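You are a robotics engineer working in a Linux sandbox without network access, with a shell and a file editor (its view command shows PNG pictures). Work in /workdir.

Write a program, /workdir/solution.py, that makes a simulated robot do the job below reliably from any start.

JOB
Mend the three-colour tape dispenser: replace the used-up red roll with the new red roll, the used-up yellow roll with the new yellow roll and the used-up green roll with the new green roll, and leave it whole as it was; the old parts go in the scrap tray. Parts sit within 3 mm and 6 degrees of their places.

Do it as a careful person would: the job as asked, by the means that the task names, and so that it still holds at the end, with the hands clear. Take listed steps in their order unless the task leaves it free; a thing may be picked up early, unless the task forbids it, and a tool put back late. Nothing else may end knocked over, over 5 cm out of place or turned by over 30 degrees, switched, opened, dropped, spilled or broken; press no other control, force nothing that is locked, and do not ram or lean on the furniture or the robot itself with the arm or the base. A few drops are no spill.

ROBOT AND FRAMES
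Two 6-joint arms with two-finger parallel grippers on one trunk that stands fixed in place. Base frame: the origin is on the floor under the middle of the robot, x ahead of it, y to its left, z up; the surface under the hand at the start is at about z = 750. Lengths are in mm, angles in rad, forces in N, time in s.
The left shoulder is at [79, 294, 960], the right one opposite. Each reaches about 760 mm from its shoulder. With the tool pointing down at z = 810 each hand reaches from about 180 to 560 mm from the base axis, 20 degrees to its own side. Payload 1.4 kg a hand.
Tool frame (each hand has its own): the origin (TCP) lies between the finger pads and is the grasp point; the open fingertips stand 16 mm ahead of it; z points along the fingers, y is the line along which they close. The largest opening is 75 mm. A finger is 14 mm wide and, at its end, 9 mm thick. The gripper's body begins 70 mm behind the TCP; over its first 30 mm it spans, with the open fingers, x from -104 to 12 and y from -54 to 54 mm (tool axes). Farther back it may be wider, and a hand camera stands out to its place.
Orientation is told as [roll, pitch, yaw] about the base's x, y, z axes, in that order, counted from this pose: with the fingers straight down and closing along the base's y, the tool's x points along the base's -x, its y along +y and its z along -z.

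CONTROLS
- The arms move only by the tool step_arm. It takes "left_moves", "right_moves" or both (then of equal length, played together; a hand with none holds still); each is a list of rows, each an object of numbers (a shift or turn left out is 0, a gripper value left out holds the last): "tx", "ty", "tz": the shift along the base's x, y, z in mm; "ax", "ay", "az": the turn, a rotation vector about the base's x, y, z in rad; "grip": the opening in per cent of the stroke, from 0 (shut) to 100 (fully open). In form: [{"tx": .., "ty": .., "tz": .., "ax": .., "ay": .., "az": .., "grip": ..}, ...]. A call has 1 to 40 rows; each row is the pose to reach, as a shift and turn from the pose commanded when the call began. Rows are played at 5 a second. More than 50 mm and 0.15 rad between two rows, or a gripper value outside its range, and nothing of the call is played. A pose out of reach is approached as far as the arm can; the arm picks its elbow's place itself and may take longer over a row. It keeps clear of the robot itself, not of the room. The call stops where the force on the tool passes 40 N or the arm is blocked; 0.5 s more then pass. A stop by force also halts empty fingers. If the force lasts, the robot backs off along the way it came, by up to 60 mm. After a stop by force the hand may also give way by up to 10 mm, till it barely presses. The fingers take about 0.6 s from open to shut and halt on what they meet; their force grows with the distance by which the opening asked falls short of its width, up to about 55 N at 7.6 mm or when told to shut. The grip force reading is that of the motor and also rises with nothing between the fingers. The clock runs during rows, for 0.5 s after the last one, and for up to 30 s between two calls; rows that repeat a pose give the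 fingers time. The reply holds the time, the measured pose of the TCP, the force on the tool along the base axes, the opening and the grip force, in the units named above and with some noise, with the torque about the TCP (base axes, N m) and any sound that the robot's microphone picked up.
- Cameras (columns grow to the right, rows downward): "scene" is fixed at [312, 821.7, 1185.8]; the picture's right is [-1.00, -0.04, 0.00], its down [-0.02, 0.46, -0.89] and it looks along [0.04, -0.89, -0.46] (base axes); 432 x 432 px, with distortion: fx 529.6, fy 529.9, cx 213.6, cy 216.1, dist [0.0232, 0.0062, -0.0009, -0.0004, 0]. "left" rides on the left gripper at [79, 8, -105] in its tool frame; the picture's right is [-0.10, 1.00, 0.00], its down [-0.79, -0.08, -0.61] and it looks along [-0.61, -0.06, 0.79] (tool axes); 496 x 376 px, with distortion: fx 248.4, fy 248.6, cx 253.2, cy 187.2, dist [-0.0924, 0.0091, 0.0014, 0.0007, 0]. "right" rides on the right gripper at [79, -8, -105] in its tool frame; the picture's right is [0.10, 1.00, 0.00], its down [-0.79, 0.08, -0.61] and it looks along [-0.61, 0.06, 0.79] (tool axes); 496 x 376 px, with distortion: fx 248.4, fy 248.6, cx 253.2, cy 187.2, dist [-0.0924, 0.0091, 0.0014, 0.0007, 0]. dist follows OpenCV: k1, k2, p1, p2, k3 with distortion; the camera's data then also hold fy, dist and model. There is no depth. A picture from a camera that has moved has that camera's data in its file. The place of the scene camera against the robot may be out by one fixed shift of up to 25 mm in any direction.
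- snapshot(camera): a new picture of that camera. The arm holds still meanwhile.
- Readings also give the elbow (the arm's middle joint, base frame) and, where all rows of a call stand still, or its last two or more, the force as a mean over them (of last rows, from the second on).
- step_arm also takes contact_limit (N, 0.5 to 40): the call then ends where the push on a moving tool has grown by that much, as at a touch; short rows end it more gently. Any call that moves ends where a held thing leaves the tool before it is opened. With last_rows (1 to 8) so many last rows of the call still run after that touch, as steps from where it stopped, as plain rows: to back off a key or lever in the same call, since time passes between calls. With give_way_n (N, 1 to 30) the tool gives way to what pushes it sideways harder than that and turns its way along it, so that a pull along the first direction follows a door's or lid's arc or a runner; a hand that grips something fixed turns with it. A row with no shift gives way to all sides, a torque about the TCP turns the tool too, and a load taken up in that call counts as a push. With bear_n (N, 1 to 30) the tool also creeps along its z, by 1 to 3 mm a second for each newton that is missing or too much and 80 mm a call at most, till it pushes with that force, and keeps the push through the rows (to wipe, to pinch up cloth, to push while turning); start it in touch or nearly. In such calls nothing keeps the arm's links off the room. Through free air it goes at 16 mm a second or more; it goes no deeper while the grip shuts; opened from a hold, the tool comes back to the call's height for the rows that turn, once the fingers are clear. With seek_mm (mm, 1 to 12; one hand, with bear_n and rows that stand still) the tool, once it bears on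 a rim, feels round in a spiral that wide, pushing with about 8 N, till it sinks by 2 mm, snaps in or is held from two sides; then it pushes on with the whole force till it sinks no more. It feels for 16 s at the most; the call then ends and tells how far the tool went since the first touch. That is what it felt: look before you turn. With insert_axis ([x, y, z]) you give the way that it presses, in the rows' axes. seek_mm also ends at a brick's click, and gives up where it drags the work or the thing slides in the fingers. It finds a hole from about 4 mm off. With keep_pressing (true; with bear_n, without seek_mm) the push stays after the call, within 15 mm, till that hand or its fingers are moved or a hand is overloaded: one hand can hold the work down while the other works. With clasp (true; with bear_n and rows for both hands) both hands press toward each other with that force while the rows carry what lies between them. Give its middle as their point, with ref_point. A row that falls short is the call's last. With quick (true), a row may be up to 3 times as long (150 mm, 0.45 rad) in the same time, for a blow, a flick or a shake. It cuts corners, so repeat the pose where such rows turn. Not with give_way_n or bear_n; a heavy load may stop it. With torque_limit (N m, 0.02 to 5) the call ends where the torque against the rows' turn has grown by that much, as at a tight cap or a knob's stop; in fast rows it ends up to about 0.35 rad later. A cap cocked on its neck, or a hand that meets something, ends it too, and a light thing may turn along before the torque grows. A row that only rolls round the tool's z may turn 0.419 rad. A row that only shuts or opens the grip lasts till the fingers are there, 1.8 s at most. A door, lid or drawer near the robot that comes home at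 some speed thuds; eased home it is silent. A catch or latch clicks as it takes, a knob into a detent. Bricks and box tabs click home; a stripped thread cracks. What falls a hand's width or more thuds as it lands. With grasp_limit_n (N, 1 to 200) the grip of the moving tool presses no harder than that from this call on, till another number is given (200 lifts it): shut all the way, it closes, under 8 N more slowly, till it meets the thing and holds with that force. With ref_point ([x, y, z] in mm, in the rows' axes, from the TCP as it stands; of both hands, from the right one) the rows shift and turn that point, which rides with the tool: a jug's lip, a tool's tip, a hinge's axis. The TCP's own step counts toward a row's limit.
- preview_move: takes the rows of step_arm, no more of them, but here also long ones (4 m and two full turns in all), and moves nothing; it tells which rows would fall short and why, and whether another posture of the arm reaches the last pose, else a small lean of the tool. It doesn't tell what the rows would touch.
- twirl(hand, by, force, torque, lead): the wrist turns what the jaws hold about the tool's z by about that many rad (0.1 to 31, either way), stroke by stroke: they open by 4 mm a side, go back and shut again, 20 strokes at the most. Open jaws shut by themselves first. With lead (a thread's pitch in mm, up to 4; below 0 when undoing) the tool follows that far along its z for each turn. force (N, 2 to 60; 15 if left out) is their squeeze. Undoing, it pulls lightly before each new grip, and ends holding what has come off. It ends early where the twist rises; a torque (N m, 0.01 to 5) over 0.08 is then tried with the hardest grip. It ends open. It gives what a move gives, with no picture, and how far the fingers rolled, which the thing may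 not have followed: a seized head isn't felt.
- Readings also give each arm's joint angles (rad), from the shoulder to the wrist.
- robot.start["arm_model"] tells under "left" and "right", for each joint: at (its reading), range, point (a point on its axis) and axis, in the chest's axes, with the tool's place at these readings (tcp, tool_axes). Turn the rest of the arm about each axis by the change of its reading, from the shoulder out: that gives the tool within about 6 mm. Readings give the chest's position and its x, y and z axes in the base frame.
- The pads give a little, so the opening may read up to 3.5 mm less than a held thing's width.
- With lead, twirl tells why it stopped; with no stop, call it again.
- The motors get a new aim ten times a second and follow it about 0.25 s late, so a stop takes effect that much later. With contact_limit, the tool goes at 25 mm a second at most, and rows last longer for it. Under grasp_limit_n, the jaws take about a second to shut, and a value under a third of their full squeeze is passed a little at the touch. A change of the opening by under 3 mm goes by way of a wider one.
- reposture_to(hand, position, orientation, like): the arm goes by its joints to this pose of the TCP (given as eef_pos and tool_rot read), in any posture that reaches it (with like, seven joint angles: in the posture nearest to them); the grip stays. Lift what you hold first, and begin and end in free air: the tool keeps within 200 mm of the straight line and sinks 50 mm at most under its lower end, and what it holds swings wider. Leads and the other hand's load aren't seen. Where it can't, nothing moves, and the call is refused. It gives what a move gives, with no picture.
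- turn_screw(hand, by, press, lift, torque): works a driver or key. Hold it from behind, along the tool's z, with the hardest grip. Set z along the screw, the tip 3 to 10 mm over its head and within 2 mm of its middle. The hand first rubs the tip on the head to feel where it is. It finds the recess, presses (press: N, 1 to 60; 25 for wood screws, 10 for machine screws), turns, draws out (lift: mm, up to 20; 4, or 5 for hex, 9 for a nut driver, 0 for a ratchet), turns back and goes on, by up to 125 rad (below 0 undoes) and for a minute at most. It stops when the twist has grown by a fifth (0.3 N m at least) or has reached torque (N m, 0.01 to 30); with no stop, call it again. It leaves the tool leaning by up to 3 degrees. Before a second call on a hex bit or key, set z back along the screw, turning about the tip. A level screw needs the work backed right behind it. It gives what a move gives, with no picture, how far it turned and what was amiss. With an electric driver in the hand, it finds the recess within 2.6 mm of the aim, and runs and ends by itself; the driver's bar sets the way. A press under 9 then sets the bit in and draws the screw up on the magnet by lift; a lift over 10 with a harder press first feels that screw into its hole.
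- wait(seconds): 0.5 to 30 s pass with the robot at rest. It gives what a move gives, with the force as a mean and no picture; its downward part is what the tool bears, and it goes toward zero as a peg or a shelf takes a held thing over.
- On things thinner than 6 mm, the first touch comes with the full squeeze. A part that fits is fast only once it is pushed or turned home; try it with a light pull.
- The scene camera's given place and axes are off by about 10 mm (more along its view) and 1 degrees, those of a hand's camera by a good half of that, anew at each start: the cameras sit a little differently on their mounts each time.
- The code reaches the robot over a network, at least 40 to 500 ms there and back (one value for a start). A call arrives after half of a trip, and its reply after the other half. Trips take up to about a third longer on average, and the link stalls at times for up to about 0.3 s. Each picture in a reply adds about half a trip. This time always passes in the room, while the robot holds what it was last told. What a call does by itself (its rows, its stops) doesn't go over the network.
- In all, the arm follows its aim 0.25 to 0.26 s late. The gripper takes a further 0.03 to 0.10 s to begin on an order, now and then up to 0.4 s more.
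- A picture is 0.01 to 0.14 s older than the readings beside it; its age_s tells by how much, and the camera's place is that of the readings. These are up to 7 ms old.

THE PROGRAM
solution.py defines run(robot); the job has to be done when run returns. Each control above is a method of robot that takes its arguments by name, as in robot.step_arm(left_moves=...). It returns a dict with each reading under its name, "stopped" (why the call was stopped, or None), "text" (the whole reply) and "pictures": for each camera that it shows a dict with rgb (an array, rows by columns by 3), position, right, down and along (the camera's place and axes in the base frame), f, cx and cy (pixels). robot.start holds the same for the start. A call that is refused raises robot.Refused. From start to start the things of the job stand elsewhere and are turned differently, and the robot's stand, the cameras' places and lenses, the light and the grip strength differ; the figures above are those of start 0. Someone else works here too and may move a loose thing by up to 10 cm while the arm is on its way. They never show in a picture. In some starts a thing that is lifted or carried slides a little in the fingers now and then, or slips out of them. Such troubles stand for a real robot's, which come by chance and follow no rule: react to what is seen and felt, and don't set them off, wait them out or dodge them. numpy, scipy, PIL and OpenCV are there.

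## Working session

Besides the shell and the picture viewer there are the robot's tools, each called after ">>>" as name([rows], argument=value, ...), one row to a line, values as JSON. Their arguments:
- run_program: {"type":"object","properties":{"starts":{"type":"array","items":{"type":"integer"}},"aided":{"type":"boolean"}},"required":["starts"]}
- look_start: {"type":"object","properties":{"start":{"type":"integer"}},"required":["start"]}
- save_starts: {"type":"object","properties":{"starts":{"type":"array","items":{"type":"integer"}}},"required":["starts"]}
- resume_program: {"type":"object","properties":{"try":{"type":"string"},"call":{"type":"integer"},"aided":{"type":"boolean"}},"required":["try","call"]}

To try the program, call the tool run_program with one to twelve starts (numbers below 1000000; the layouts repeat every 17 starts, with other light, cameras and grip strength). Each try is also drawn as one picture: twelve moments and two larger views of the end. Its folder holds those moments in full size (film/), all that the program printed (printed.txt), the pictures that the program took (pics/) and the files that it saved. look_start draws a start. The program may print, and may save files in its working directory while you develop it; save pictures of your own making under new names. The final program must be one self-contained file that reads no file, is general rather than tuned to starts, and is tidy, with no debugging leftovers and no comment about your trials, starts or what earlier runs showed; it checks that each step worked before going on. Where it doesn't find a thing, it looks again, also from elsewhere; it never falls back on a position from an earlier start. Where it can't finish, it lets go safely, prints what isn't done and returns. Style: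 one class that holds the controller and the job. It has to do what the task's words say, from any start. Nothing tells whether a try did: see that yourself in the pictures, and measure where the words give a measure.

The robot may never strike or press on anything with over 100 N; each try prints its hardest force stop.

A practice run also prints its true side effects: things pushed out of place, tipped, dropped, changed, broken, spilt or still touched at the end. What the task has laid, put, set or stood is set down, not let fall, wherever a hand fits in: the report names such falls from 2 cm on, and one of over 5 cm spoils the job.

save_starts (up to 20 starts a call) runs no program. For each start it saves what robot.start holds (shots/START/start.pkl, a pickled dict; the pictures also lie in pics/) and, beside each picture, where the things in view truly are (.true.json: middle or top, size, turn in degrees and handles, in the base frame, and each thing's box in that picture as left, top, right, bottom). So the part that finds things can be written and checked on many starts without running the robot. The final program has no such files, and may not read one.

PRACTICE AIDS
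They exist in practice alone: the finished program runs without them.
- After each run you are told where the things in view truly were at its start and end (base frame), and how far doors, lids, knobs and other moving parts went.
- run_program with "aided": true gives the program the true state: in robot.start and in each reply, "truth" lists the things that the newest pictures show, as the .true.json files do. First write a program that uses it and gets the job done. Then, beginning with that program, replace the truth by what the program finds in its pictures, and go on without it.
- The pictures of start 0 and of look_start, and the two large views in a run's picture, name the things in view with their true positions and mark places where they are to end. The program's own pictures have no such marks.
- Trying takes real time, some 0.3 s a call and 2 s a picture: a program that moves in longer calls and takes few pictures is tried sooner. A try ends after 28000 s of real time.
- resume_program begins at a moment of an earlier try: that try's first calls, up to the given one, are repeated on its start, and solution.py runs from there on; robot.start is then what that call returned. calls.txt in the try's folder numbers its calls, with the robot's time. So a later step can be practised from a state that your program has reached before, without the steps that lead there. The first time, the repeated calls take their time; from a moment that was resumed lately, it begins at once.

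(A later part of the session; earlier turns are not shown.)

View /workdir/runs/048_start275/film.png

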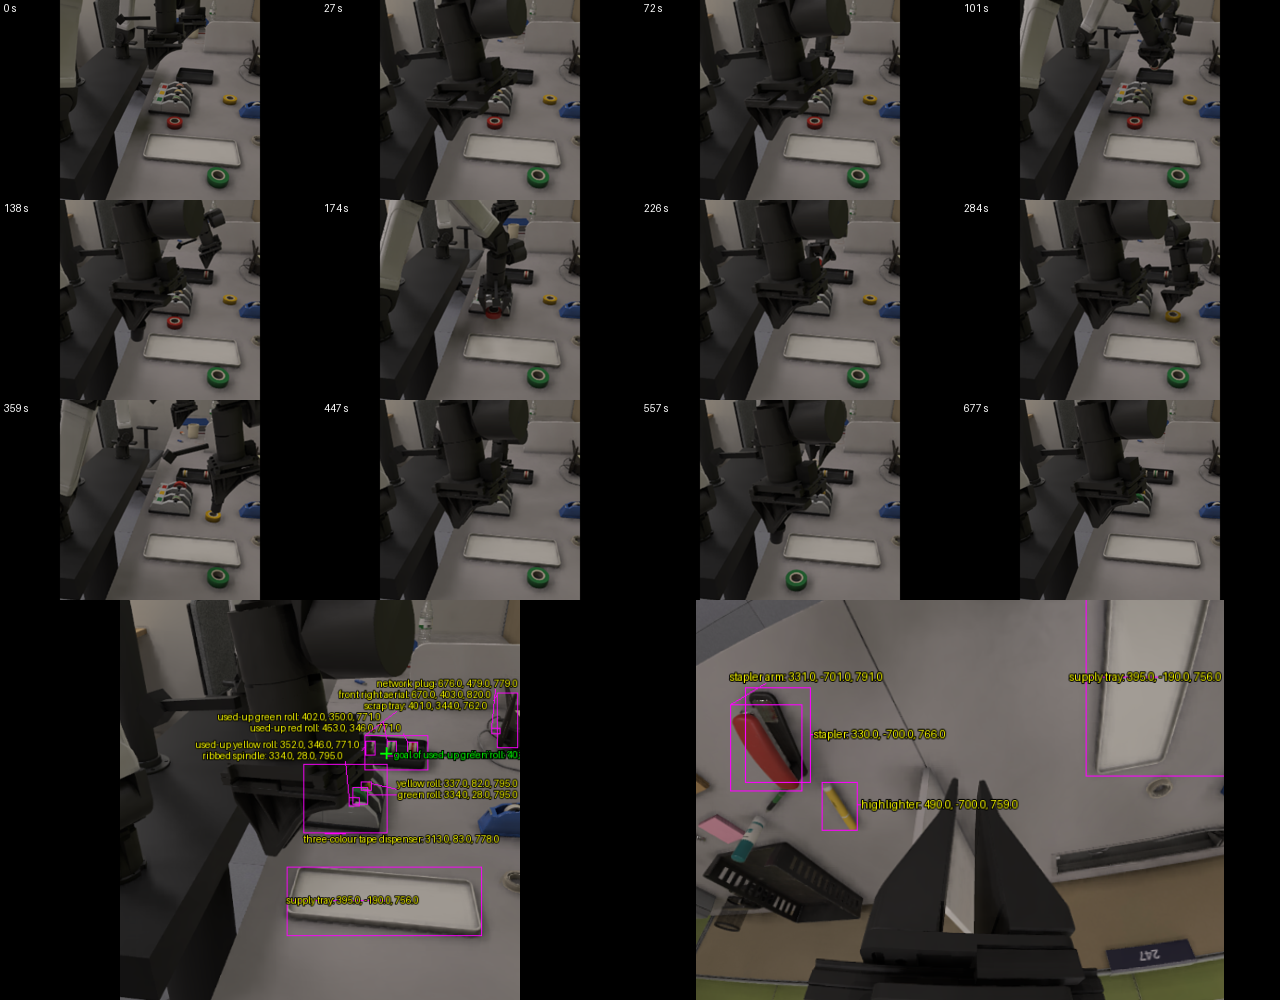

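View /workdir/runs/048_start276/film.png

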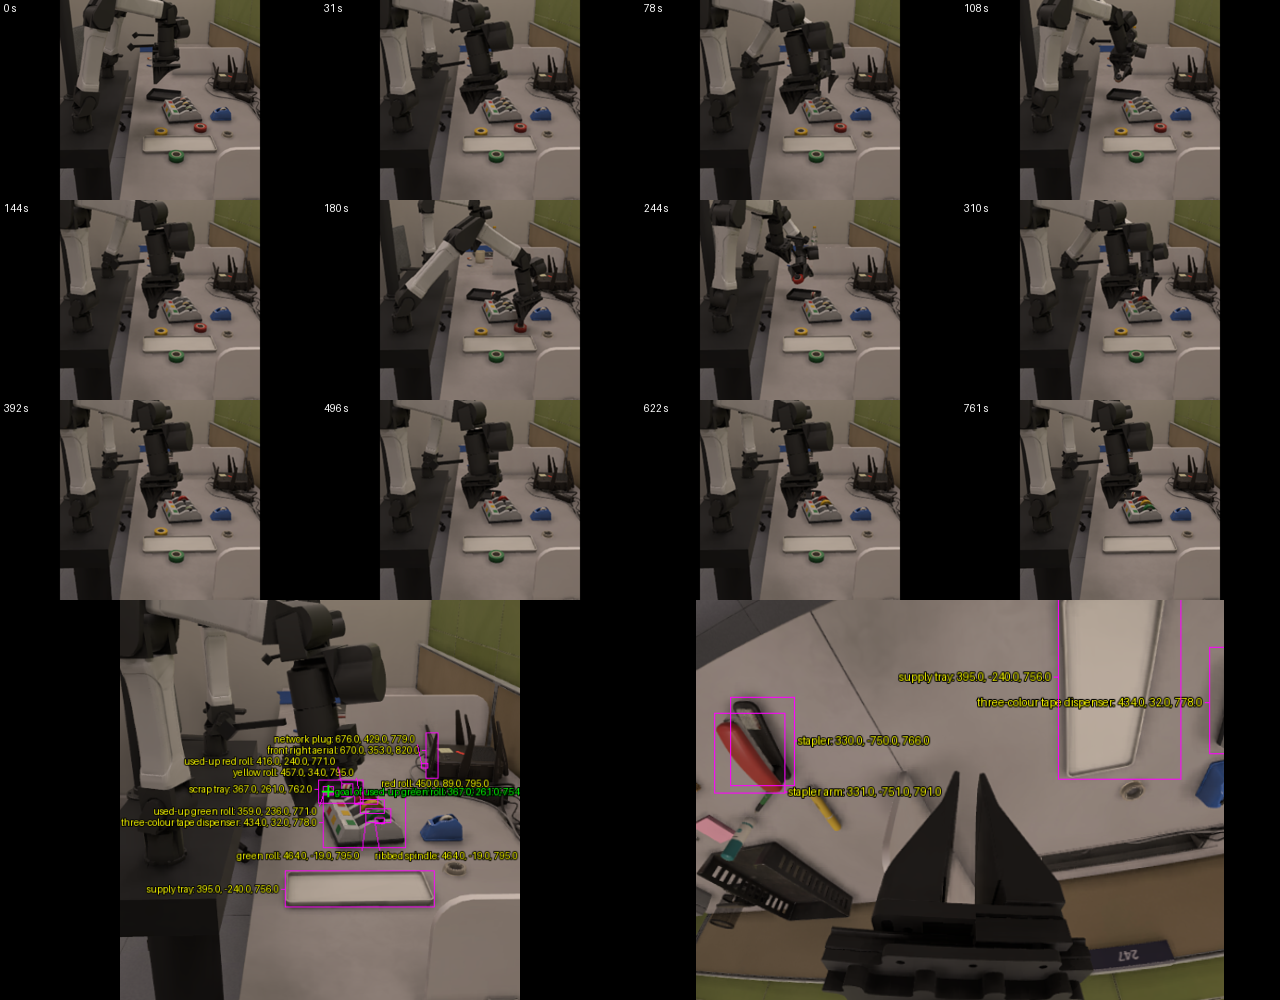

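View /workdir/v/m275.jpg

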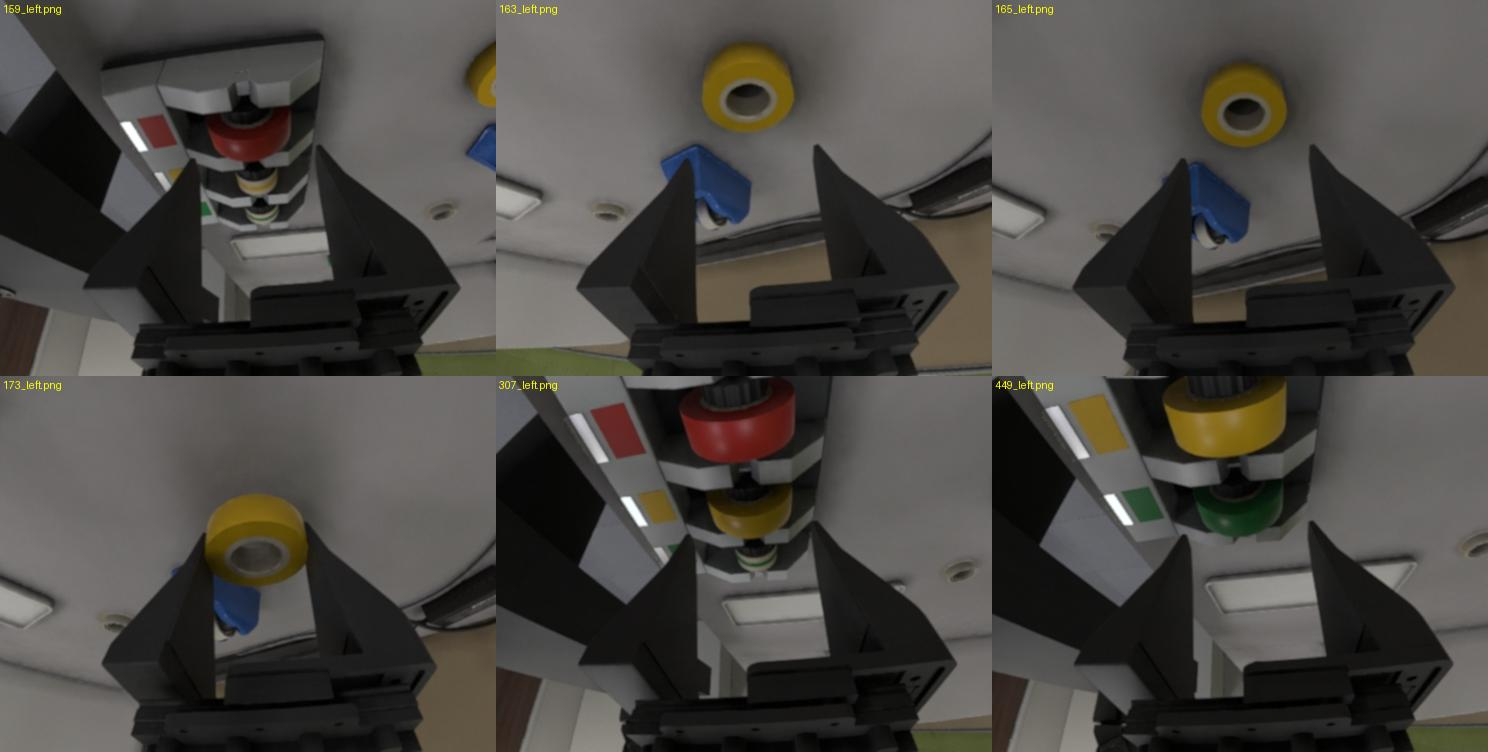

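View /workdir/v/m276.jpg

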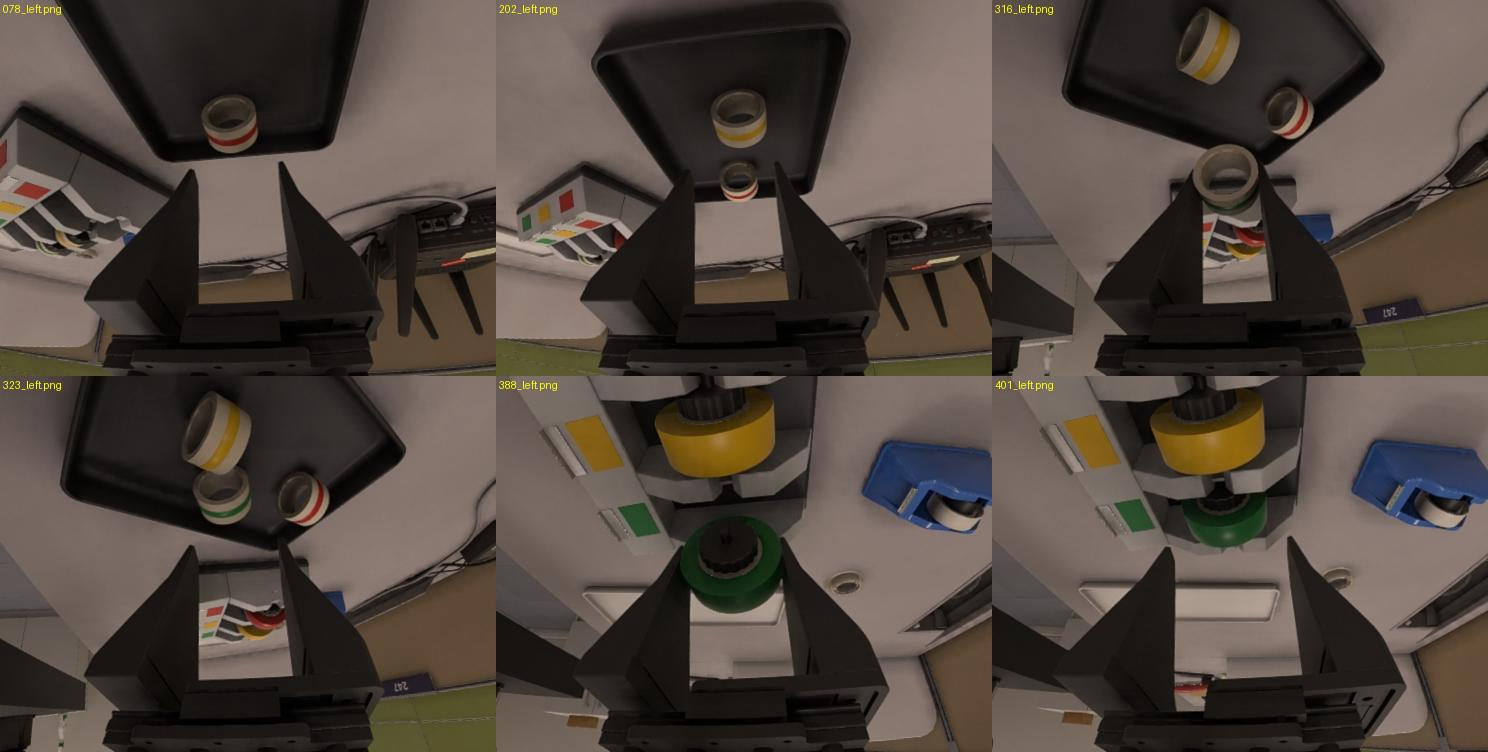

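```bash
cd /workdir; python3 -m py_compile solution.py && echo compiles; cmp solution.py runs/048_start275/solution.py && echo "same as tried"; grep -nE "^class |^def |^import |^from " solution.py; echo ---; grep -nE "open\(|pickle|truth|imwrite|\.save\(|np\.load|json" solution.py; echo ---; grep -nE "print\(" solution.py; echo ---; grep -niE "#.*(start [0-9]|trial|earlier run|tried)" solution.py
```

```text
compiles
same as tried
10:from collections import Counter
11:from contextlib import suppress
12:from functools import lru_cache
13:from itertools import chain, islice, product
14:from types import SimpleNamespace as Record
16:import cv2
17:import numpy as np
18:from scipy.spatial import ConvexHull
19:from scipy.spatial.transform import Rotation
40:def unit(v):
45:def norm(v):
49:def turn(vector):
53:def turn_of(matrix):
57:def pose(rotation=np.eye(3), at=(0, 0, 0)):
63:def shift(vector):
67:def spin(axis, degrees):
71:def inverse(T):
75:def apply(T, points):
79:def axis_pose(at, axis, up):
86:def blend(A, B, share):
91:def difference(A, B):
96:def apart(A, B):
101:def angle(a, b):
105:def cheapest(options):
110:def lattice(*spans):
116:def solid(corners, grow=0.0):
122:def box(low, high):
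126:def cylinder(radius, start, end, grow=0.0, sides=20):
132:def moved(T, solids):
137:def clearance(points, solids):
142:def entry(points, planes):
153:def make_arm(model, chest):
170:def link_angles(arm, T):
187:def solve(arm, T):
193:def margin(arm, q):
198:def forward(arm, q):
209:def joint_loads(arm, q):
218:def joint_errors(terms, loads):
234:def make_view(picture):
246:def project(view, points):
256:def on_level(view, pixels, height):
265:def in_sight(view, points, solids=(), border=4):
275:def visible_edges(view, model, T):
285:def edge_strength(step, change):
289:def search_edges(view, pixels, normals, change, reach):
306:def track(view, model, start, slack, play, reaches=(5, 3, 2), prior=None):
334:def sweep(view, model, T, slack, keep, rough=False):
362:def fit(view, model, guess, slack, play, keep=3):
371:def lines(items, step, trim=1.0):
382:def arc(eye, radius, place, inward, change, facing=(-1.0, 1.0)):
392:def flanks(eye, radius, start, end, change):
402:def rims(eye, radius, start, end, change):
409:def joined(parts):
413:def parts_of(radius, spindle):
424:def round_model(colour, radius, spindle):
447:def dispenser_shape():
486:def finger_model(width):
500:def hand_parts(width):
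510:def hand_shape(width):
521:def hand_solids(width, grow=0.0):
525:def hand_points(width=STROKE):
529:def bodies_apart(A, B):
535:def hands_apart(A, width, B, other_width):
541:def nominal_camera(hand):
547:def in_hand(tilt, along, depth):
558:def in_side_walls(points, *places):
565:def make_thing(name, colour, radius, force, spindle):
573:def model_of(thing):
577:def solids_of(thing):
581:def resting_height(parts, axis):
586:def girth(thing, grip):
591:def from_side(grip):
595:def from_nose(grip):
609:def tape_mask(view, colour, strength=1.0):
623:def colour_blobs(view, colour):
629:def on_desk(point):
633:def dispenser_guesses(view):
652:def patches(view, thing):
668:def paint_match(view, colour, parts, T):
686:def agreement(found):
691:def at_rest(eye, place, floor):
703:def top_view(view, cells, height, image):
711:def tray_edges():
722:def tray_model(eye, edges=tray_edges()):
730:def tray_guesses(view):
749:def desk_view(view, image, rise=0):
756:def sharp_cells(view):
763:def mended_edges(edges, middle):
775:def bare_cells(view):
789:def cells_near(point, radius):
793:def cell_of(points):
831:class Mender:
2005:def run(robot):
---
1029:    def open(self, hand, opening):
1703:        self.open(hand, hand.width + SPARE)
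1753:        self.open(giver, giver.width + 10)
1827:            self.open(hand, 2 * COLLAR + 10)
1881:        self.open(hand, 2 * COLLAR + SPARE)
1924:        self.open(hand, 2 * ROLL + 12)
1954:                    self.open(hand, min(hand.width + 12, STROKE))
---
1965:            print(trouble)
2002:        print(f"Not done: {'; '.join(undone)}." if undone else "The dispenser is mended.")
---
```

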